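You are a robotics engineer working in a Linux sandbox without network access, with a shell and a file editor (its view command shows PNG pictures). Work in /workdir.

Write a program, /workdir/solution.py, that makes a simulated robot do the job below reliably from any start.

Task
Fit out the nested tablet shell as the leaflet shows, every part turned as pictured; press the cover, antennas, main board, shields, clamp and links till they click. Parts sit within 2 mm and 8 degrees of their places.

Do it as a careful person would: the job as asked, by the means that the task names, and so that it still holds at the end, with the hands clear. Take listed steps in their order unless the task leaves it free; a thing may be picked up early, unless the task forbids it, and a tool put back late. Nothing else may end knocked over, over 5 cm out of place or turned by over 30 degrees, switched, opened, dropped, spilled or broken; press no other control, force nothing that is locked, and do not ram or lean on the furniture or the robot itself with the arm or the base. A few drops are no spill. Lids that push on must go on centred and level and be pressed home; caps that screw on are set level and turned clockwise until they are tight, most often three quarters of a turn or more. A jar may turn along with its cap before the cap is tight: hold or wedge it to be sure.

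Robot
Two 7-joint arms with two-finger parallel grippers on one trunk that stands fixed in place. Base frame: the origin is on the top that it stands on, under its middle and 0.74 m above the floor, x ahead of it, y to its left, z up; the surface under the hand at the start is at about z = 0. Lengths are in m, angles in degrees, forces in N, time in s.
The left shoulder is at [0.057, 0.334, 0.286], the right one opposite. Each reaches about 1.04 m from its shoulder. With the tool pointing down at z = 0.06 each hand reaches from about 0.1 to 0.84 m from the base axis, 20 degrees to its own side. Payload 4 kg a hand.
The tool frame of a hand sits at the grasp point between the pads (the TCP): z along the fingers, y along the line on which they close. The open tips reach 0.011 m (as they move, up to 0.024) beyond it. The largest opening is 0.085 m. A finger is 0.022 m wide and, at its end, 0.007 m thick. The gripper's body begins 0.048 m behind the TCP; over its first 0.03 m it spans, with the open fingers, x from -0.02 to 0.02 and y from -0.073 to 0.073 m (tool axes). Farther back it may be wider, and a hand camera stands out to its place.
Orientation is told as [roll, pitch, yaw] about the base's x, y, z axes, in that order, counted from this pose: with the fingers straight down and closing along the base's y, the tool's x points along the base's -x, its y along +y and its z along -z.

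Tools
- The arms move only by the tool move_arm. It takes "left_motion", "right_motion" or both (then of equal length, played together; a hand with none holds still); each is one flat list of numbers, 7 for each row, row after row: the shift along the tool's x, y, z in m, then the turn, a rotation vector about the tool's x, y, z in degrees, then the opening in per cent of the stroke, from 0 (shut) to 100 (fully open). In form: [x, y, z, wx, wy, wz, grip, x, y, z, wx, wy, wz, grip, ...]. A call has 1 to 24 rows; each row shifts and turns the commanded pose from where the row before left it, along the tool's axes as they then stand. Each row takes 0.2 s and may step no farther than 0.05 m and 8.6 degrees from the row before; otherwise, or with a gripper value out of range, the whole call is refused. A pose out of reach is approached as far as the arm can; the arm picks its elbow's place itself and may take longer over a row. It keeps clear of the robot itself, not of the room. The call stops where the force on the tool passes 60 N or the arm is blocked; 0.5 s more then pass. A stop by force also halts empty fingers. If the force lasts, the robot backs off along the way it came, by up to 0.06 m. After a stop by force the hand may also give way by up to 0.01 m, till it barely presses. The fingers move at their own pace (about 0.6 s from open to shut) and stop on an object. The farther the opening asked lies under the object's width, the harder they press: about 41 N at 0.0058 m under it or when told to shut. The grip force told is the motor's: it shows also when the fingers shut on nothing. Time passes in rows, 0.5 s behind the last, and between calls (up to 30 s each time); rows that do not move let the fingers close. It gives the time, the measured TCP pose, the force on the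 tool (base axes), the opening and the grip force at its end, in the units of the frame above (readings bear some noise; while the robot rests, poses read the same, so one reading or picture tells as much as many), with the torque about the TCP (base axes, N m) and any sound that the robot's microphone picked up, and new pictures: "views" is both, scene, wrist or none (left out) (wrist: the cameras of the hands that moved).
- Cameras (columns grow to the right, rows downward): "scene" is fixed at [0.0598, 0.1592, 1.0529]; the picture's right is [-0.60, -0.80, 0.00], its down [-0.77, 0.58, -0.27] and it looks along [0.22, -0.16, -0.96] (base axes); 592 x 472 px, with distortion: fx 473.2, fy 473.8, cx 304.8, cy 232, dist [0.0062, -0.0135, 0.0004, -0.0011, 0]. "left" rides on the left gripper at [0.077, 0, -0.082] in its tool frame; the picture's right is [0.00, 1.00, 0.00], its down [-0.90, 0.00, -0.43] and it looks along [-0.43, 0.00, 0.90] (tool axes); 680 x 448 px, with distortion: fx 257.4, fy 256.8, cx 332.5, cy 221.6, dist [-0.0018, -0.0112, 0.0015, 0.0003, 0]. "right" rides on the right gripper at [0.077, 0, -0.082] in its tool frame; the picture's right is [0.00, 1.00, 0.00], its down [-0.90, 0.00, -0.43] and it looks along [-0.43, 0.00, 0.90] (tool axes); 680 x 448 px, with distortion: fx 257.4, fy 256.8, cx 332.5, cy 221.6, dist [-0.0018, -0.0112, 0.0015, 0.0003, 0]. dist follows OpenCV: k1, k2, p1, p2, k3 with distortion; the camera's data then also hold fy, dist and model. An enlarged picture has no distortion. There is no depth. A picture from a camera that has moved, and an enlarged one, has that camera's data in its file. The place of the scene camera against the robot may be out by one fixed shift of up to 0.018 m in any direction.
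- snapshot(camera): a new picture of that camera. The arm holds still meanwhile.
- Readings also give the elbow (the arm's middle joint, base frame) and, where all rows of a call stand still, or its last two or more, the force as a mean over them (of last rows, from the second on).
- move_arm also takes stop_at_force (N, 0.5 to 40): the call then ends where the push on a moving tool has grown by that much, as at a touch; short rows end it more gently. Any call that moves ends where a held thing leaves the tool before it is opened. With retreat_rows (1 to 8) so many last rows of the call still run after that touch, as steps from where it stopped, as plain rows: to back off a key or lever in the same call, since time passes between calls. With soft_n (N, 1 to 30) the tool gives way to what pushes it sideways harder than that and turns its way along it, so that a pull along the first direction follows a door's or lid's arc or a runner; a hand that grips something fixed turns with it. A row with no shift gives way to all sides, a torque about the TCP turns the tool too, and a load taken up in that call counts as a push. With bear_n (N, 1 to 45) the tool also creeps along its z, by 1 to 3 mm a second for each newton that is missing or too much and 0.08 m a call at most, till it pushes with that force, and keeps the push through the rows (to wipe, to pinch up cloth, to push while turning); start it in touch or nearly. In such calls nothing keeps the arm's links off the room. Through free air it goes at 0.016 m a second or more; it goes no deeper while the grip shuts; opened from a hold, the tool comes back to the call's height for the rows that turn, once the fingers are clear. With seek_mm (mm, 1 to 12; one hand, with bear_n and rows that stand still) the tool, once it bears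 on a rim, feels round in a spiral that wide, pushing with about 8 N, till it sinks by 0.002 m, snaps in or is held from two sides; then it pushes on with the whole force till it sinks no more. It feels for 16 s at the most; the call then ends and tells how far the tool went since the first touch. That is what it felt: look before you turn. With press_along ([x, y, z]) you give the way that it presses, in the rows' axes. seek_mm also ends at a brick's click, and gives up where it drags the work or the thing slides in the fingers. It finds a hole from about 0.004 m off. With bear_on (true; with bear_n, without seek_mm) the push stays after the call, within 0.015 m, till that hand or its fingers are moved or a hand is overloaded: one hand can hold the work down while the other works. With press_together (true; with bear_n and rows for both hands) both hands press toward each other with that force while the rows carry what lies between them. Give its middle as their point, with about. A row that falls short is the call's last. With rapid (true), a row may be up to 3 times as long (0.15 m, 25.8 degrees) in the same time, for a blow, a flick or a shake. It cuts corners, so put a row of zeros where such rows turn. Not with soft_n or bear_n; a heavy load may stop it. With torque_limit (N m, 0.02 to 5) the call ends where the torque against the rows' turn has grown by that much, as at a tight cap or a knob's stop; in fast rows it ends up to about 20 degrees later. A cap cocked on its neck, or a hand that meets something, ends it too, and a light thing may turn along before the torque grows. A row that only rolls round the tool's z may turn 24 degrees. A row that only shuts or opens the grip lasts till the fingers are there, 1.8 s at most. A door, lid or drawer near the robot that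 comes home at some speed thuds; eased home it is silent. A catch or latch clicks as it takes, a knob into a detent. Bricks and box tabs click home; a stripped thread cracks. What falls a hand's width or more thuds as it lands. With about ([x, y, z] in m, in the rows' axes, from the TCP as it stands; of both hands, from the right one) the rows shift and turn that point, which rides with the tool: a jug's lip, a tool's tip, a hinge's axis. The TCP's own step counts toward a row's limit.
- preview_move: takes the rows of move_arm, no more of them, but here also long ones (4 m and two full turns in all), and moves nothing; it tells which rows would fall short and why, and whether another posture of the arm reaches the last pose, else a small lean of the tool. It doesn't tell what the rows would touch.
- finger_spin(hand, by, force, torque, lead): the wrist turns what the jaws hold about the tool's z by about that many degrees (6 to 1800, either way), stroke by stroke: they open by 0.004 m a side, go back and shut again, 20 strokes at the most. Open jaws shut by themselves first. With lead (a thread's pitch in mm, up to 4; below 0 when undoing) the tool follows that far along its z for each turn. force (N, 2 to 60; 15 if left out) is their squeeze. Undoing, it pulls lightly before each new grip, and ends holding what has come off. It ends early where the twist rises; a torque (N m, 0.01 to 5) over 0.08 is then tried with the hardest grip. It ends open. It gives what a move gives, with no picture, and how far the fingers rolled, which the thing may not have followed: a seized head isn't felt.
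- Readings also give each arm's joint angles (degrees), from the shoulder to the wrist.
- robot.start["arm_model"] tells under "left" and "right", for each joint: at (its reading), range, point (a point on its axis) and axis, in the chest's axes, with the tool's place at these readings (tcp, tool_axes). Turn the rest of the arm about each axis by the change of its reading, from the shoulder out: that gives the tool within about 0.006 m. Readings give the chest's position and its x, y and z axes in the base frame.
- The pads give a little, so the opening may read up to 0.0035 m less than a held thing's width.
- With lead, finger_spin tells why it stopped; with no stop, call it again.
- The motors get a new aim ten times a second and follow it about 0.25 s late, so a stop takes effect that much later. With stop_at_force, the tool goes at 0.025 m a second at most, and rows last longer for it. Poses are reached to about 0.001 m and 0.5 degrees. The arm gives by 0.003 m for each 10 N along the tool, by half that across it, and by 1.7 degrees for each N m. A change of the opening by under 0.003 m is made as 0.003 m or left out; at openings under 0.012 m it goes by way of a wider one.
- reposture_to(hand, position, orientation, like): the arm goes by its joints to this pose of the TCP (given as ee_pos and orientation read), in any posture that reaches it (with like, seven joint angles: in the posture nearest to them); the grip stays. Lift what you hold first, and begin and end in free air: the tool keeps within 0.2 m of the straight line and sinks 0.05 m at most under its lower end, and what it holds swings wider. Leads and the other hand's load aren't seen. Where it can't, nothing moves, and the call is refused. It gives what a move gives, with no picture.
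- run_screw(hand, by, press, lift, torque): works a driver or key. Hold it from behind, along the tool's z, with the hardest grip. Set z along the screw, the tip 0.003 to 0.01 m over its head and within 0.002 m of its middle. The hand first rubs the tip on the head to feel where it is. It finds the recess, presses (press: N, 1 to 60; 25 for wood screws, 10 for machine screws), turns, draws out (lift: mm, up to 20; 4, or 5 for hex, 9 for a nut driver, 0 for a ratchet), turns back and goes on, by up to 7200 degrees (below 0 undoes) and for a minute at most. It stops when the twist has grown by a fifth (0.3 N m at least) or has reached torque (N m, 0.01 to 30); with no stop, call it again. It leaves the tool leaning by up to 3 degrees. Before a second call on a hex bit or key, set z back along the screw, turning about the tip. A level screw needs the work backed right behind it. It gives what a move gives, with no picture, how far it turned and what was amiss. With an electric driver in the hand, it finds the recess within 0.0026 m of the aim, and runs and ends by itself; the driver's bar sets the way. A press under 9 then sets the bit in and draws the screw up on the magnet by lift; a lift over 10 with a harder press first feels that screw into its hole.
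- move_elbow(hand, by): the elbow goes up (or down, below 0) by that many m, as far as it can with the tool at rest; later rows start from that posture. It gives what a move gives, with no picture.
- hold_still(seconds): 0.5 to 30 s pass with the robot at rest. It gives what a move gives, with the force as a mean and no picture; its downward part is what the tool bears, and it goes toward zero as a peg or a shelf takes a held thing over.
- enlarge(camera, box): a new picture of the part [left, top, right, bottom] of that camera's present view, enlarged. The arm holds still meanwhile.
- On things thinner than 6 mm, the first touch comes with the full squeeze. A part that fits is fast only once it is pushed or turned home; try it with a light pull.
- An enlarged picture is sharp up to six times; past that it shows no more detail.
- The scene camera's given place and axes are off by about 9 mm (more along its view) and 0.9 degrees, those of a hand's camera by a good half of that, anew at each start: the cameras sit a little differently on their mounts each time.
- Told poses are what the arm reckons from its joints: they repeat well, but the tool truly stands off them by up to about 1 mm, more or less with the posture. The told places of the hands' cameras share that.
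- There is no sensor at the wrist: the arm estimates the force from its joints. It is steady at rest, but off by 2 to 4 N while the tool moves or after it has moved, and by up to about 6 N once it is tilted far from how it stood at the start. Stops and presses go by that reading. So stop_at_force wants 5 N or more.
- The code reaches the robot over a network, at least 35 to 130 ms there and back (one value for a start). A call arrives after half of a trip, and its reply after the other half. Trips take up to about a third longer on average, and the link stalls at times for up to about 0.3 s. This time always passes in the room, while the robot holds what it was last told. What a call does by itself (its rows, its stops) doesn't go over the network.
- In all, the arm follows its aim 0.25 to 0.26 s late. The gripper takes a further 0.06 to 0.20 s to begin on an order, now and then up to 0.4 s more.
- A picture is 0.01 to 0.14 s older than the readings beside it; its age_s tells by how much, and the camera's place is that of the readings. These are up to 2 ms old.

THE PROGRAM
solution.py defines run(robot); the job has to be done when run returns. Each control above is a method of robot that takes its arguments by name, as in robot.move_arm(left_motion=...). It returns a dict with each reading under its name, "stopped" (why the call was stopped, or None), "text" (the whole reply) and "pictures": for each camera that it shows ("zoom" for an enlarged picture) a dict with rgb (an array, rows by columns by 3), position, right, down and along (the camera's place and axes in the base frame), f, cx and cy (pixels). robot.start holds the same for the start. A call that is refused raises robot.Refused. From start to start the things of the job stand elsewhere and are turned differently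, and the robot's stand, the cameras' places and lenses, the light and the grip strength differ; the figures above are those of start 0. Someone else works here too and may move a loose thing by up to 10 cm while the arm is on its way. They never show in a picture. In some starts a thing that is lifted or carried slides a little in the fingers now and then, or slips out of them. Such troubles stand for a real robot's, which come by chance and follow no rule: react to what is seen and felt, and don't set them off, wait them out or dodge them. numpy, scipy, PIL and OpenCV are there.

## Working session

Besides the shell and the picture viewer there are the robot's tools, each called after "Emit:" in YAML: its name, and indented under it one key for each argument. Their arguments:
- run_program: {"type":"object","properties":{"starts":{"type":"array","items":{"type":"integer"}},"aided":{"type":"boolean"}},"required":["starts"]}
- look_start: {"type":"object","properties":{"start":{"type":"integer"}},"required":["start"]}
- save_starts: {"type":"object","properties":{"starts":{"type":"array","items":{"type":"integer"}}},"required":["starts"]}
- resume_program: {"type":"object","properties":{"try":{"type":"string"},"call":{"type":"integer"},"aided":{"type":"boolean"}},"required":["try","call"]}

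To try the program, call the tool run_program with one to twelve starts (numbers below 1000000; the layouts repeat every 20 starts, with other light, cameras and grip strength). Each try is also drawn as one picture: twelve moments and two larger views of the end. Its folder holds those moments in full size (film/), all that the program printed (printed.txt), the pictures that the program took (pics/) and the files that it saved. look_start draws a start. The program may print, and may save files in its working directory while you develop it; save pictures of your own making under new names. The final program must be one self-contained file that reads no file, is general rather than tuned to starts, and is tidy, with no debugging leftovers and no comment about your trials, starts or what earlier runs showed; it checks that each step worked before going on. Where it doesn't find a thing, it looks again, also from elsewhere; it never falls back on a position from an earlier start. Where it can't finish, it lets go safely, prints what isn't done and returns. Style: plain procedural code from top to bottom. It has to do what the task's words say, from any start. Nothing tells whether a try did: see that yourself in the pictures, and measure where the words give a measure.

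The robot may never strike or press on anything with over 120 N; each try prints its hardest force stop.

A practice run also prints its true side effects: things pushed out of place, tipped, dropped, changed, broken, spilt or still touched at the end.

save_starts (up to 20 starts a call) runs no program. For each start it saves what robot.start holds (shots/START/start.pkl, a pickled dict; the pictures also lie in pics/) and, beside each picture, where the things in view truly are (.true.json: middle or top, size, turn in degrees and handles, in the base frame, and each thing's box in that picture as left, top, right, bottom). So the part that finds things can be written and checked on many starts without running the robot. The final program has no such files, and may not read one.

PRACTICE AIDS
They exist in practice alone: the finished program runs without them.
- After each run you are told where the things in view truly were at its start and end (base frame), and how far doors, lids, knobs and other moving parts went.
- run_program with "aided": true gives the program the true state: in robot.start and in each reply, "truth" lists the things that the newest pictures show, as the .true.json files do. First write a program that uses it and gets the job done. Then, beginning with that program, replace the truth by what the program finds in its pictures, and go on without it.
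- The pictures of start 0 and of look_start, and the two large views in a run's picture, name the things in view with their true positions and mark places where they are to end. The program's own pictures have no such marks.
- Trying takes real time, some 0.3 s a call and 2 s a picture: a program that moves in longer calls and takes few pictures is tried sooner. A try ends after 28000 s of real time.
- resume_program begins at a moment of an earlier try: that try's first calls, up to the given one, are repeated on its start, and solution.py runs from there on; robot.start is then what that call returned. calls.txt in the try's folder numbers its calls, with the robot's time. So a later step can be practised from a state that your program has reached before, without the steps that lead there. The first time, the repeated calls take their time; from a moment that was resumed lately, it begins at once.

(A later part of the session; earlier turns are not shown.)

```bash
cd /workdir; cut -c1-900 runs/010_start3/printed.txt; cat runs/010_start3/calls.txt | tail -5
```

```text
at 4.9 [0.35, 0.33, 0.1497] [0.3, -0.3, 120.1] F [0.5, 1.8, 0.1] gap 0.0853 0.2 None
at 8.7 [0.3006, -0.5502, 0.2499] [0.3, -0.4, -120.1] F [0.3, -0.1, 0.2] gap 0.0853 0.0 None
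time: 8.7
left_ee_pos: [0.3501, 0.3301, 0.1502]
left_orientation: [0.2, -0.3, 119.9]
left_contact_force: [0.4, 1.8, 0.2]
left_moment: [-0.24, 0.05, -0.01]
left_finger_gap: 0.0853
left_gripper_force: 0.0
left_joint angles: [10.8, 11.7, 12.8, 127.7, -3.7, 41.2, 64.7]
left_elbow: [0.1469, 0.319, 0.698]
right_ee_pos: [0.3006, -0.5502, 0.2499]
right_orientation: [0.3, -0.4, -120.1]
right_contact_force: [0.3, -0.1, 0.2]
right_moment: [0.11, 0.03, 0.11]
right_finger_gap: 0.0853
right_gripper_force: 0.0
right_joint angles: [4.7, 70.5, 131.8, 112.6, -52.3, 116.5, -175.4]
right_elbow: [0.458, -0.313, 0.422]
right joints allow a turn about the tool's z of: [0.0, -360.0]
chest position: [0.0, -0.0, 0.2858]
chest axes: [[1.0, 0.0, 0.0], [0.0, 1.0, 0.0], [0.0, 0.0, 1.0]]
left (0.31, 0.33, 0.04) (0, 0, 120) 0.30365514755249023 {'stopped': None, 'text': 'every row is in reach', 'every row is in reach': '', 'pictures': {}}
left (0.3, 0.33, 0.04) (0, 0, 120) 0.0778961181640625 {'stopped': None, 'text': 'every row is in reach', 'every row is in reach': '', 'pictures': {}}
left (0.29, 0.33, 0.04) (0, 0, 120) 0.13783597946166992 {'stopped': None, 'text': 'every row is in reach', 'every row is in reach': '', 'pictures': {}}
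left (0.28, 0.33, 0.04) (0, 0, 120) 0.14039921760559082 {'stopped': None, 'text': 'left hand would fall short: row 2 (row 2: joint 4 at its end (1 is at the shoulder); short by 0.019 m and 0.0 degrees; no clear posture reaches the last pose from here; it does with the tool turned by [-14.0, 4.0, 0.0] degrees about the base axes)', 'left hand would fall short': 'row 2 (row 2: joint 4 at its end (1 is at the shoulder); short by 0.019 m and 0.0 degrees; no clear posture reaches the last pose from here; it does with the tool turned by [-14.0, 4.0, 0.0] degrees about the base axes)', 'pictures': {}}
left (0.2, 0.33, 0.04) (0, 0, 120) 0.1548631191253662 {'stopped': None, 'text': 'left hand would fall short: row 2 (row 2: joint 4 at its end (1 is at the shoulder); short by 0.091 m and 0.0 degrees; no clear posture reaches the last pose from here; it does with the tool turned by [-29.0, 8.0, 0.0] degrees about the base axes)', 'left hand would fall short': 'row 2 (row 2: joint 4 at its end (1 is at the shoulder); short by 0.091 m and 0.0 degrees; no clear posture reaches the last pose from here; it does with the tool turned by [-29.0, 8.0, 0.0] degrees about the base axes)', 'pictures': {}}
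left (0.2, 0.33, 0.04) (0, -20, 180) 0.07183480262756348 {'stopped': None, 'text': 'every row is in reach', 'every row is in reach': '', 'pictures': {}}
left (0.2, 0.33, 0.04) (0, 20, 45) 0.16345763206481934 {'stopped': None, 'text': 'every row is in reach', 'every row is in reach': '', 'pictures': {}}
left (0.1, 0.074, 0.04) (0, 0, 0) 0.07182812690734863 {'stopped': None, 'text': 'every row is in reach', 'every row is in reach': '', 'pictures': {}}
left (0.1, 0.074, 0.04) (0, 0, 40) 0.07407975196838379 {'stopped': None, 'text': 'every row is in reach', 'every row is in reach': '', 'pictures': {}}
left (0.1, 0.074, 0.04) (0, 0, 180) 0.08612370491027832 {'stopped': None, 'text': 'every row is in reach', 'every row is in reach': '', 'pictures': {}}
left (0.3, -0.3, 0.04) (0, 0, 90) 0.3257873058319092 {'stopped': None, 'text': 'left hand would fall short: row 7 (row 7: the arm would meet the other arm; short by 0.082 m and 4.0 degrees; no clear posture reaches the last pose from here; it does with the tool turned by [-15.0, 0.0, 0.0] degrees about the base axes)', 'left hand would fall short': 'row 7 (row 7: the arm would meet the other arm; short by 0.082 m and 4.0 degrees; no clear posture reaches the last pose from here; it does with the tool turned by [-15.0, 0.0, 0.0] degrees about the base axes)', 'pictures': {}}
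left (0.3, -0.35, 0.04) (0, 0, 90) 0.3166935443878174 {'stopped': None, 'text': 'left hand would fall short: row 6, 7 (row 6: the arm would meet the other arm; short by 0.037 m and 2.0 degrees; no clear posture reaches the last pose from here; it does with the tool turned by [-21.0, -21.0, 0.0] degrees about the base axes)', 'left hand would fall short': 'row 6, 7 (row 6: the arm would meet the other arm; short by 0.037 m and 2.0 degrees; no clear posture reaches the last pose from here; it does with the tool turned by [-21.0, -21.0, 0.0] degrees about the base axes)', 'pictures': {}}
left (0.3, -0.38, 0.04) (0, 0, 90) 0.34978342056274414 {'stopped': None, 'text': 'left hand would fall short: row 7, 8 (row 7: the arm would meet the other arm; short by 0.077 m and 3.0 degrees; no clear posture reaches the last pose from here; it does with the tool turned by [-30.0, 0.0, 0.0] degrees about the base axes)', 'left hand would fall short': 'row 7, 8 (row 7: the arm would meet the other arm; short by 0.077 m and 3.0 degrees; no clear posture reaches the last pose from here; it does with the tool turned by [-30.0, 0.0, 0.0] degrees about the base axes)', 'pictures': {}}
left (0.4, 0.33, 0.04) (0, 0, -20) 0.06884407997131348 {'stopped': None, 'text': 'every row is in reach', 'every row is in reach': '', 'pictures': {}}
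13 9.1 s preview_move
14 9.2 s preview_move
15 9.2 s preview_move
16 9.3 s preview_move
17 9.3 s preview_move
```

```bash
cd /workdir; mkdir -p src; cat > src/a_motion.py <<'E'
from collections import namedtuple
from types import SimpleNamespace

import cv2
import numpy as np
from scipy.optimize import least_squares
from scipy.spatial.transform import Rotation

# A frame maps its own points to the base: origin + axes @ point.
Frame = namedtuple("Frame", "origin axes")
# A pose of a hand: its TCP, its turn about the vertical and its lean about the closing line.
Pose = namedtuple("Pose", "position yaw lean", defaults=[0.0])

UP = np.array([0.0, 0.0, 1.0])
STROKE = 85.0
WRIST_BEHIND = 309.5
WRIST_REACH = (256.0, 700.0)
WRIST_DEAD_ZONE = 25.0
# How far the fingertips reach beyond the TCP at these openings.
TIP_GAPS = [0.0, 12.0, 21.0, 30.0, 45.0, 50.5, 69.0, 85.0]
TIP_REACH = [23.9, 24.0, 23.8, 23.3, 21.6, 20.6, 16.3, 10.8]


class Trouble(Exception):
    """A step did not work out."""


# ---------------------------------------------------------------- geometry

def turn(axis, degrees):
    return Rotation.from_euler(axis, degrees, degrees=True).as_matrix()


def small_turn(vector):
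    return Rotation.from_rotvec(vector, degrees=True).as_matrix()


def wrap(degrees, period=360.0):
    return (degrees + period / 2) % period - period / 2


def level_frame(x, y, z, yaw):
    return Frame(np.array([x, y, z], float), turn("z", yaw))


def yaw_of(frame):
    return np.degrees(np.arctan2(frame.axes[1, 0], frame.axes[0, 0]))


def tilt_of(frame):
    return np.degrees(np.arccos(np.clip(frame.axes[2, 2], -1, 1)))


def outward(frame, points):
    return frame.origin + np.asarray(points, float) @ frame.axes.T


def inward(frame, points):
    return (np.asarray(points, float) - frame.origin) @ frame.axes


def compose(outer, inner):
    return Frame(outward(outer, inner.origin), outer.axes @ inner.axes)


def relative(outer, frame):
    return Frame(inward(outer, frame.origin), outer.axes.T @ frame.axes)


def corners(half_x, half_y, z=0.0):
    return np.array([[-half_x, -half_y, z], [half_x, -half_y, z], [half_x, half_y, z], [-half_x, half_y, z]])


# ---------------------------------------------------------------- moving the hands

def tool_frame(pose):
    axes = turn("z", pose.yaw) @ turn("y", pose.lean) @ np.diag([-1.0, 1.0, -1.0])
    return Frame(np.asarray(pose.position, float), axes)


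def raised(pose, by):
    return pose._replace(position=pose.position + UP * by)


def at_height(pose, z):
    return raised(pose, z - pose.position[2])


def make_hand(robot, name):
    """The record of one arm: its readings, its last aim and what is known of its camera."""
    start = robot.start
    shoulder = np.add(start["chest position"], start["arm_model"][name]["point"][1]) * 1000
    hand = SimpleNamespace(robot=robot, name=name, side=1 if name == "left" else -1, shoulder=shoulder,
                           opening=STROKE, tip_error=0.0, shell=None, parked=False)
    take_reading(hand, start)
    hand.aim = hand.tool
    hand.lens = start["pictures"][name]
    hand.mount = relative(hand.tool, told_camera(hand.lens))
    hand.mount_error = Frame(np.zeros(3), np.eye(3))
    pose = Pose(hand.tool.origin, start[name + "_orientation"][2])
    winding = bearing(hand, pose) + 180 - hand.side * start[name + "_joint angles"][6]
    hand.pose = pose._replace(yaw=winding + wrap(pose.yaw - winding))
    return hand


def take_reading(hand, reply):
    axes = turn("xyz", reply[hand.name + "_orientation"]) @ np.diag([-1.0, 1.0, -1.0])
    hand.tool = Frame(np.array(reply[hand.name + "_ee_pos"]) * 1000, axes)
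    hand.gap = reply[hand.name + "_finger_gap"] * 1000
    hand.squeeze = reply[hand.name + "_gripper_force"]
    hand.force = np.array(reply[hand.name + "_contact_force"])


def tip_reach(hand, gap):
    return np.interp(gap, TIP_GAPS, TIP_REACH) + hand.tip_error


def wrist_from_shoulder(hand, pose):
    return outward(tool_frame(pose), [0, 0, -WRIST_BEHIND]) - hand.shoulder


def bearing(hand, pose):
    x, y, _ = wrist_from_shoulder(hand, pose)
    return np.degrees(np.arctan2(y, x))


def unwound(hand, pose):
    """The same pose with its yaw counted so that the last joint stays inside its range on the way."""
    base = bearing(hand, pose)
    return pose._replace(yaw=base + (pose.yaw - base) % 360)


def within_reach(hand, pose):
    distance = np.linalg.norm(wrist_from_shoulder(hand, pose))
    return WRIST_REACH[0] <= distance <= WRIST_REACH[1] and abs(wrap(pose.yaw - bearing(hand, pose))) >= WRIST_DEAD_ZONE


def path(hand, start, goal, step, angle):
    """Tool frames from start to goal: a straight line, bent outward where it passes too near the shoulder."""
    shift = goal.position - start.position
    count = int(max(1, np.ceil(np.linalg.norm(shift) / step),
                    np.ceil(np.hypot(goal.yaw - start.yaw, goal.lean - start.lean) / angle)))
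    frames = []
    for share in np.arange(1, count) / count:
        pose = Pose(*(a + share * (b - a) for a, b in zip(start, goal)))
        wrist = wrist_from_shoulder(hand, pose)
        radius = np.hypot(*wrist[:2])
        lacking = np.sqrt(max(WRIST_REACH[0] ** 2 - wrist[2] ** 2, 0)) - radius
        if lacking > 0:
            pose = pose._replace(position=pose.position + np.append(wrist[:2], 0) * lacking / radius)
        frames.append(tool_frame(pose))
    return frames + [tool_frame(goal)]


def rows_along(start, frames, opening):
    rows = []
    for before, frame in zip([start] + frames, frames):
        step = relative(before, frame)
        spin = Rotation.from_matrix(step.axes).as_rotvec(degrees=True)
        rows += [*(step.origin / 1000), *spin, np.clip(100 * opening / STROKE, 0, 100)]
    return [float(value) for value in rows]


def send(hand, frames, **options):
    """Moves the tool through these frames and gives the reply of the last call."""
    hand.parked = False
    for first in range(0, len(frames), 24):
        batch = frames[first:first + 24]
        motion = {hand.name + "_motion": rows_along(hand.aim, batch, hand.opening)}
        reply = hand.robot.move_arm(**motion, views="none", **options)
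        take_reading(hand, reply)
        hand.aim = batch[-1]
        if reply["stopped"] or "bear_n" in options or "fell short" in reply["text"]:
            hand.aim = hand.tool
            yaw = hand.pose.yaw + wrap(yaw_of(hand.tool) + 180 - hand.pose.yaw)
            hand.pose = hand.pose._replace(position=hand.tool.origin, yaw=yaw)
            break
    return reply


def trust_reading(hand, share):
    """In free air the measured pose tells where the robot's own aim lies."""
    error = relative(hand.aim, hand.tool)
    spin = Rotation.from_matrix(error.axes).as_rotvec(degrees=True)
    hand.aim = compose(hand.aim, Frame(error.origin * share, small_turn(spin * share)))


def move(hand, goal, step=35.0, **options):
    """One move to the goal, which may end in contact."""
    goal = unwound(hand, goal)
    frames = path(hand, hand.pose, goal, step, 7.5)
    hand.pose = goal
    return send(hand, frames, **options)


def go(hand, goal, step=35.0, within=None):
    """Moves through free air and checks that the hand got there; with 'within' it is nudged that near."""
    move(hand, goal, step)
    miss = np.linalg.norm(hand.tool.origin - goal.position)
    if miss > 5:
        raise Trouble(f"the {hand.name} hand stopped {miss:.0f} mm short of its goal")
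    trust_reading(hand, 0.3)
    for _ in range(8 if within else 0):
        if np.abs(hand.tool.origin - goal.position).max() <= within:
            break
        move(hand, goal)
        trust_reading(hand, 0.3)


def travel(hand, goal, height, step=35.0):
    """Goes up to a free height, across, and down to the goal."""
    height = max(height, min(goal.position[2], hand.pose.position[2]))
    if hand.pose.position[2] < height - 1:
        go(hand, at_height(hand.pose, height), step)
    go(hand, at_height(goal, max(height, goal.position[2])), step)
    if goal.position[2] < height:
        go(hand, goal, step)


def set_opening(hand, opening):
    hand.opening = opening
    return send(hand, [hand.aim])


def can_follow(hand, poses):
    """Whether the arm reaches these poses one after the other, clear of the rest of the robot."""
    if not all(within_reach(hand, pose) for pose in poses):
        return False
    frames, before = [], hand.pose
    for pose in poses:
        pose = unwound(hand, pose)
        frames += path(hand, before, pose, 150.0, 60.0)
        before = pose
    motion = {hand.name + "_motion": rows_along(hand.aim, frames[:24], hand.opening)}
    try:
        return "fall short" not in hand.robot.preview_move(**motion)["text"]
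    except hand.robot.Refused:
        return False


def park(hand):
    """Takes the hand out to its own side, clear of the work and of the other arm."""
    if not hand.parked:
        position = np.array([hand.shoulder[0] + 170, hand.shoulder[1] + hand.side * 260, 300.0])
        travel(hand, Pose(position, hand.side * 150.0), 150.0)
        hand.parked = True


def take_turn(hand, hands):
    for other in hands:
        if other is not hand:
            park(other)


# ---------------------------------------------------------------- pictures

def told_camera(picture):
    left, _, right = np.linalg.svd(np.array([picture["right"], picture["down"], picture["along"]]).T)
    return Frame(np.array(picture["position"]) * 1000, left @ right)


def make_view(picture, camera):
    image = picture.get("rgb")
    return SimpleNamespace(image=image, camera=camera, told=told_camera(picture), dist=picture.get("dist"),
                           focal=np.array([picture["f"], picture.get("fy", picture["f"])]),
                           centre=np.array([picture["cx"], picture["cy"]]) - 0.5)


def project(view, points):
    seen = inward(view.camera, points)
    flat = seen[..., :2] / np.maximum(seen[..., 2:], 1.0)
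    if view.dist is not None:
        k1, k2, p1, p2, k3 = view.dist
        x, y = flat[..., 0], flat[..., 1]
        r2 = np.minimum(x * x + y * y, 3.0)
        radial = 1 + r2 * (k1 + r2 * (k2 + r2 * k3))
        flat = np.stack([x * radial + 2 * p1 * x * y + p2 * (r2 + 2 * x * x),
                         y * radial + p1 * (r2 + 2 * y * y) + 2 * p2 * x * y], -1)
    return flat * view.focal + view.centre


def sample(view, points):
    """The colours at a grid of points, and which of them lie in the picture."""
    pixels = project(view, points).astype(np.float32)
    height, width = view.image.shape[:2]
    inside = np.all((pixels > 1) & (pixels < [width - 2, height - 2]), -1)
    colours = cv2.remap(view.image.astype(np.float32), pixels[..., 0], pixels[..., 1], cv2.INTER_LINEAR)
    return colours, inside


def plan_grid(half_x, half_y, pitch):
    x = np.arange(-round(half_x / pitch), round(half_x / pitch) + 1) * pitch
    y = np.arange(-round(half_y / pitch), round(half_y / pitch) + 1) * pitch
    return np.stack(np.broadcast_arrays(x[None, :], y[:, None], 0.0), -1)


def finish_view(hand, picture):
    view = make_view(picture, compose(told_camera(picture), hand.mount_error))
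    view.tool = hand.tool
    return view


def wide_view(hand):
    return finish_view(hand, hand.robot.snapshot(camera=hand.name)["pictures"][hand.name])


def close_view(hand, points):
    """An enlarged picture that takes in these points, as far as the camera sees them."""
    camera = compose(compose(hand.tool, hand.mount), hand.mount_error)
    pixels = project(make_view(hand.lens, camera), points)
    size = np.array(hand.lens["rgb"].shape[1::-1])
    low, high = np.clip(pixels.min(0), 0, size), np.clip(pixels.max(0), 0, size)
    extent = np.maximum(high - low, size / 6)
    low = np.clip((low + high - extent) / 2, 0, size - extent)
    box = [int(value) for value in (*low, *(low + extent))]
    return finish_view(hand, hand.robot.enlarge(camera=hand.name, box=box)["pictures"]["zoom"])


def pose_to_see(point, yaw, height, ahead=8.0):
    """The pose at which the camera sees the point so many degrees ahead of straight down."""
    back = (height + 82 - point[2]) * np.tan(np.radians(ahead)) - 77
    return Pose(np.array([point[0], point[1], height]) - turn("z", yaw) @ [back, 0, 0], yaw)

E
cat > src/b_shell.py <<'E'

# ---------------------------------------------------------------- the shell

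FLOOR = 13.5
BOSSES = np.array([(-22, -67), (12, -67), (72, -66), (110, -64), (-111, -30), (-111, 30),
                   (20, 67), (72, 66), (110, 64)], float)
BOSSES = np.column_stack([BOSSES, np.full(len(BOSSES), 2.75)])


def spot_nest(view):
    """The rough frame of the nest, a light rim round a dark shell, up to half a turn."""
    pitch = 2.0
    below = level_frame(*view.camera.origin[:2], FLOOR, 0)
    grid = outward(below, plan_grid(350, 650, pitch))
    colours, inside = sample(view, grid)
    grey = np.where(inside, colours.min(-1), np.median(colours[inside])).astype(np.float32)
    best = (0.0, None)
    for yaw in np.arange(-180, 0, 3.0):
        x, y, _ = np.abs(plan_grid(170, 170, pitch) @ turn("z", yaw)).transpose(2, 0, 1)
        rim = np.maximum(x - 118, y - 73)
        pattern = np.select([rim < 0, rim < 14], [0.0, 1.0], 0.1).astype(np.float32)
        fit = cv2.matchTemplate(grey, pattern, cv2.TM_CCOEFF_NORMED, mask=(rim < 24).astype(np.float32))
        fit[~np.isfinite(fit) | (fit > 1)] = 0
        row, column = np.unravel_index(fit.argmax(), fit.shape)
        if fit[row, column] > best[0]:
            half = len(pattern) // 2
            best = (fit[row, column], level_frame(*grid[row + half, column + half], yaw))
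    return best[1] if best[0] > 0.5 else None


def peak_offset(before, at, after):
    return 0.5 * (before - after) / np.minimum(before - 2 * at + after, -1e-9)


def find_bosses(view, shell, search):
    """The shell's brass inserts that show in the view: their numbers and the rays to them."""
    pitch, half = 0.15, 18
    radius = np.linalg.norm(plan_grid(half * pitch, half * pitch, pitch), axis=-1)
    ring = cv2.GaussianBlur(((radius > 0.7) & (radius < 1.65)).astype(np.float32), (0, 0), 1.5)
    numbers, rays = [], []
    for number, boss in enumerate(BOSSES):
        grid = outward(shell, boss + plan_grid(search + half * pitch, search + half * pitch, pitch))
        colours, inside = sample(view, grid)
        brass = colours[..., 0] - colours[..., 2] + 0.3 * colours.mean(-1)
        fit = cv2.matchTemplate(brass, ring, cv2.TM_CCOEFF_NORMED)
        fit *= cv2.erode(inside.astype(np.uint8), np.ones(ring.shape, np.uint8))[half:-half, half:-half]
        row, column = np.unravel_index(fit.argmax(), fit.shape)
        if fit[row, column] > 0.78 and 0 < min(row, column) and max(row, column) < len(fit) - 1:
            fine = [peak_offset(*fit[row, column - 1:column + 2]), peak_offset(*fit[row - 1:row + 2, column]), 0]
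            ray = inward(view.camera, grid[row + half, column + half] + shell.axes @ fine * pitch)
            numbers.append(number)
            rays.append(ray[:2] / ray[2])
    return np.array(numbers, int), np.reshape(rays, (-1, 2))


def boss_misses(camera, shell, numbers, rays):
    """How far, in mm across the line of sight, the inserts lie from the rays to them."""
    seen = inward(camera, outward(shell, BOSSES[numbers]))
    return seen[:, :2] - rays * seen[:, 2:]


def adjust_camera(hand, sightings):
    """Fits the camera's true seat on the hand and the shell's frame to all sightings of the inserts."""
    def unpack(values):
        mount_error = Frame(values[:3], small_turn(values[3:6]))
        shell = level_frame(*(hand.shell.origin + [*values[6:8], 0]), yaw_of(hand.shell) + values[8])
        return mount_error, shell, values[9:].reshape(-1, 6)

    def misses(values):
        mount_error, shell, arm_errors = unpack(values)
        found = []
        for (told, numbers, rays), error in zip(sightings, arm_errors):
            camera = compose(told, mount_error)
            camera = Frame(camera.origin + error[:3], small_turn(error[3:]) @ camera.axes)
            found.append(boss_misses(camera, shell, numbers, rays).ravel() / 0.05)
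        priors = [values[:3] / 6, values[3:6] / 0.6, (arm_errors / [0.3, 0.3, 0.2, 0.06, 0.06, 0.03]).ravel()]
        return np.concatenate(found + priors)

    solution = least_squares(misses, np.zeros(9 + 6 * len(sightings)), loss="soft_l1", f_scale=2.0)
    hand.mount_error, hand.shell, _ = unpack(solution.x)
    return 0.05 * np.median(np.abs(solution.fun[:sum(rays.size for _, _, rays in sightings)]))


def calibrate(hand, shell):
    """Looks at the shell from several sides, to learn where it and this hand's camera truly are."""
    hand.shell, sightings = shell, []
    for angle, height in ((0, 170), (45, 220), (90, 210), (135, 220), (180, 170), (225, 220), (270, 210)):
        pose = pose_to_see(hand.shell.origin, yaw_of(shell) % 180 - 90 + hand.side * angle, height)
        if len(sightings) == 5 or not can_follow(hand, [pose]):
            continue
        travel(hand, pose, 170.0)
        view = close_view(hand, outward(hand.shell, corners(130, 85)))
        options = [hand.shell]
        if not sightings:
            options.append(compose(hand.shell, level_frame(0, 0, 0, 180)))
        results = [find_bosses(view, option, 13.0) for option in options]
        best = int(np.argmax([len(numbers) for numbers, _ in results]))
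        if len(results[best][0]) >= (4 if sightings else 6):
            hand.shell = options[best]
            sightings.append((view.told, *results[best]))
            miss = adjust_camera(hand, sightings)
    if len(sightings) < 3 or miss > 0.15:
        raise Trouble(f"the {hand.name} camera does not see the shell well enough")


def feel_floor(hand):
    """Touches the shell's floor with the shut fingers, which tells their true height."""
    for spot in ((19, 31, 0), (19, -31, 0), (-73, 0, 0)):
        for angle in (90, 180):
            above = Pose(outward(hand.shell, spot) + UP * (TIP_REACH[0] + 4), yaw_of(hand.shell) + angle * hand.side)
            if can_follow(hand, [above]):
                hand.opening = 0.0
                travel(hand, above, 90.0)
                move(hand, raised(above, -6.5), step=1.5)
                hand.tip_error = hand.tool.origin[2] + 0.1 - FLOOR - TIP_REACH[0]
                move(hand, raised(above, 30))
                if abs(hand.tip_error) > 1.8:
                    raise Trouble("the shell's floor is not where the camera sees it")
                return
    raise Trouble(f"the {hand.name} hand does not reach the shell")


def find_shell(hands):
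    """Looks down from several places until the nest shows."""
    for x, y in ((350, 100), (350, -100), (350, 300), (350, -300), (450, 150), (250, -150)):
        hand = hands[0] if y > 0 else hands[1]
        take_turn(hand, hands)
        pose = Pose(np.array([x, y, 350.0]), 0.0, 10.0)
        pose = pose._replace(yaw=hand.side * max(0, hand.side * bearing(hand, pose) + 35))
        if can_follow(hand, [pose]):
            travel(hand, pose, 250.0)
            nest = spot_nest(wide_view(hand))
            if nest is not None:
                return nest
    raise Trouble("the shell is nowhere to be seen")

E
cat > dev1.py <<'E'
import pickle,time
def run(robot):
    np.set_printoptions(precision=2,suppress=True,linewidth=200)
    hands=[make_hand(robot,n) for n in ('left','right')]
    t=time.time()
    shell=find_shell(hands); print('nest',shell.origin,yaw_of(shell),time.time()-t)
    out={}
    for hand in hands:
        take_turn(hand,hands)
        calibrate(hand,shell); shell=hand.shell
        feel_floor(hand)
        print(hand.name,'shell',shell.origin,yaw_of(shell),'mount',hand.mount_error.origin,Rotation.from_matrix(hand.mount_error.axes).as_rotvec(degrees=True),'tip',hand.tip_error,time.time()-t)
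        hand.opening=85
        c=outward(shell,[-310*hand.side,0,0])
        views=[];truth={}
        for yaw in (180,90*hand.side):
            pose=pose_to_see(c,yaw,300)
            if not can_follow(hand,[pose]): print('cannot',yaw); continue
            travel(hand,pose,200)
            r=robot.snapshot(camera=hand.name)
            for th in r['truth']: truth[(th['name'],tuple(th['centre']))]=th
            views.append(finish_view(hand,r['pictures'][hand.name]))
            views.append(close_view(hand,c+corners(170,170)))
        out[hand.name]=dict(shell=tuple(shell),truth=list(truth.values()),views=[{**vars(v),'camera':tuple(v.camera),'told':tuple(v.told),'tool':tuple(v.tool)} for v in views])
    pickle.dump(out,open('data.pkl','wb'))
E
cat src/*.py dev1.py > solution.py
```

```text
(no output)
```

Emit:
run_program:
  starts: [0,3]
  aided: true

```text
start 0: the program ran to its end; ended at 69 s after 63 calls; force stops 0; side effects: none; picture: runs/011_start0/film.png
truly, at the start (base frame, m): kitted charging board middle [0.401, -0.368, 0.015], turned 74.0 degrees; vibration motor middle [0.255, -0.193, 0.016], turned -106.0 degrees; headphone jack middle [0.237, -0.254, 0.016], turned 166.0 degrees; volume key block middle [0.261, -0.342, 0.016], turned -20.0 degrees; rear camera middle [0.266, 0.265, 0.016], turned -59.0 degrees; front camera middle [0.231, 0.342, 0.016], turned -73.0 degrees; battery cell middle [0.366, -0.22, 0.015], turned -104.0 degrees; speaker box middle [0.308, -0.177, 0.016], turned -103.0 degrees; battery cell middle [0.33, -0.339, 0.015], turned -108.0 degrees; speaker box middle [0.293, -0.235, 0.016], turned -14.0 degrees; port cover middle [0.273, -0.29, 0.015], turned -109.0 degrees; ribbon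 clamp middle [0.258, 0.396, 0.016], turned -69.0 degrees; main board middle [0.394, 0.314, 0.015], turned -63.0 degrees; large shield middle [0.39, 0.396, 0.012], turned 25.0 degrees; small shield middle [0.361, 0.457, 0.012], turned -68.0 degrees; antenna middle [0.317, 0.274, 0.016], turned -62.0 degrees
truly, at the end (base frame, m): kitted charging board middle [0.401, -0.368, 0.015], turned 74.0 degrees; vibration motor middle [0.255, -0.193, 0.016], turned -106.0 degrees; headphone jack middle [0.237, -0.254, 0.016], turned 166.0 degrees; volume key block middle [0.261, -0.342, 0.016], turned -20.0 degrees; rear camera middle [0.266, 0.265, 0.016], turned -59.0 degrees; front camera middle [0.231, 0.342, 0.016], turned -73.0 degrees; battery cell middle [0.366, -0.22, 0.015], turned -104.0 degrees; speaker box middle [0.308, -0.177, 0.016], turned -103.0 degrees; battery cell middle [0.33, -0.339, 0.015], turned -108.0 degrees; speaker box middle [0.293, -0.235, 0.016], turned -14.0 degrees; port cover middle [0.273, -0.29, 0.015], turned -109.0 degrees; ribbon clamp middle [0.258, 0.396, 0.016], turned -69.0 degrees; main board middle [0.394, 0.314, 0.015], turned -63.0 degrees; large shield middle [0.39, 0.396, 0.012], turned 25.0 degrees; small shield middle [0.361, 0.457, 0.012], turned -68.0 degrees; antenna middle [0.317, 0.274, 0.016], turned -62.0 degrees
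nest [308.8  29.6  13.5] -89.99999999999999 5.849442005157471
left shell [318.9   29.35  13.5 ] -89.98009594226848 mount [1.02 4.81 0.91] [-0.58 -0.17 -0.14] tip -0.19999999999999574 21.541674375534058
right shell [320.44  30.4   13.5 ] -89.74660573305644 mount [-4.76 -6.43  5.9 ] [ 0.34 -0.19  0.02] tip 0.0 46.05511546134949

start 3: the program ran to its end; ended at 72 s after 66 calls; force stops 0; side effects: none; picture: runs/011_start3/film.png
truly, at the start (base frame, m): kitted charging board middle [0.343, -0.611, 0.015], turned 84.0 degrees; vibration motor middle [0.169, -0.465, 0.016], turned -96.0 degrees; volume key block middle [0.2, -0.611, 0.016], turned -10.0 degrees; rear camera middle [0.103, 0.074, 0.016], turned -102.0 degrees; front camera middle [0.129, 0.154, 0.016], turned -116.0 degrees; battery cell middle [0.282, -0.472, 0.015], turned -94.0 degrees; speaker box middle [0.217, -0.44, 0.016], turned -93.0 degrees; battery cell middle [0.268, -0.595, 0.015], turned -98.0 degrees; speaker box middle [0.213, -0.5, 0.016], turned -4.0 degrees; port cover middle [0.204, -0.557, 0.015], turned -99.0 degrees; ribbon clamp middle [0.186, 0.175, 0.016], turned -112.0 degrees; main board middle [0.23, 0.022, 0.015], turned -106.0 degrees; large shield middle [0.282, 0.085, 0.012], turned -18.0 degrees; small shield middle [0.303, 0.15, 0.012], turned -111.0 degrees; antenna middle [0.146, 0.046, 0.016], turned -105.0 degrees; battery link middle [0.223, 0.109, 0.014], turned -104.0 degrees
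truly, at the end (base frame, m): kitted charging board middle [0.343, -0.611, 0.015], turned 84.0 degrees; vibration motor middle [0.169, -0.465, 0.016], turned -96.0 degrees; headphone jack middle [0.161, -0.529, 0.016], turned 176.0 degrees; volume key block middle [0.2, -0.611, 0.016], turned -10.0 degrees; rear camera middle [0.103, 0.074, 0.016], turned -102.0 degrees; front camera middle [0.129, 0.154, 0.016], turned -116.0 degrees; battery cell middle [0.282, -0.472, 0.015], turned -94.0 degrees; speaker box middle [0.217, -0.44, 0.016], turned -93.0 degrees; battery cell middle [0.268, -0.595, 0.015], turned -98.0 degrees; speaker box middle [0.213, -0.5, 0.016], turned -4.0 degrees; port cover middle [0.204, -0.557, 0.015], turned -99.0 degrees; ribbon clamp middle [0.186, 0.175, 0.016], turned -112.0 degrees; main board middle [0.23, 0.022, 0.015], turned -106.0 degrees; large shield middle [0.282, 0.085, 0.012], turned -18.0 degrees; small shield middle [0.303, 0.15, 0.012], turned -111.0 degrees; antenna middle [0.146, 0.046, 0.016], turned -105.0 degrees
nest [ 264.  -210.2   13.5] -89.99999999999999 6.99565315246582
left shell [ 268.33 -218.76   13.5 ] -90.44845463077621 mount [-5.42  0.3   1.1 ] [ 0.03 -0.07 -0.1 ] tip 0.0 23.53397536277771
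right shell [ 270.55 -220.95   13.5 ] -90.28090733429931 mount [-1.81 -1.01 -2.14] [-0.07 -0.22 -0.03] tip -0.10000000000000142 47.46017575263977
```

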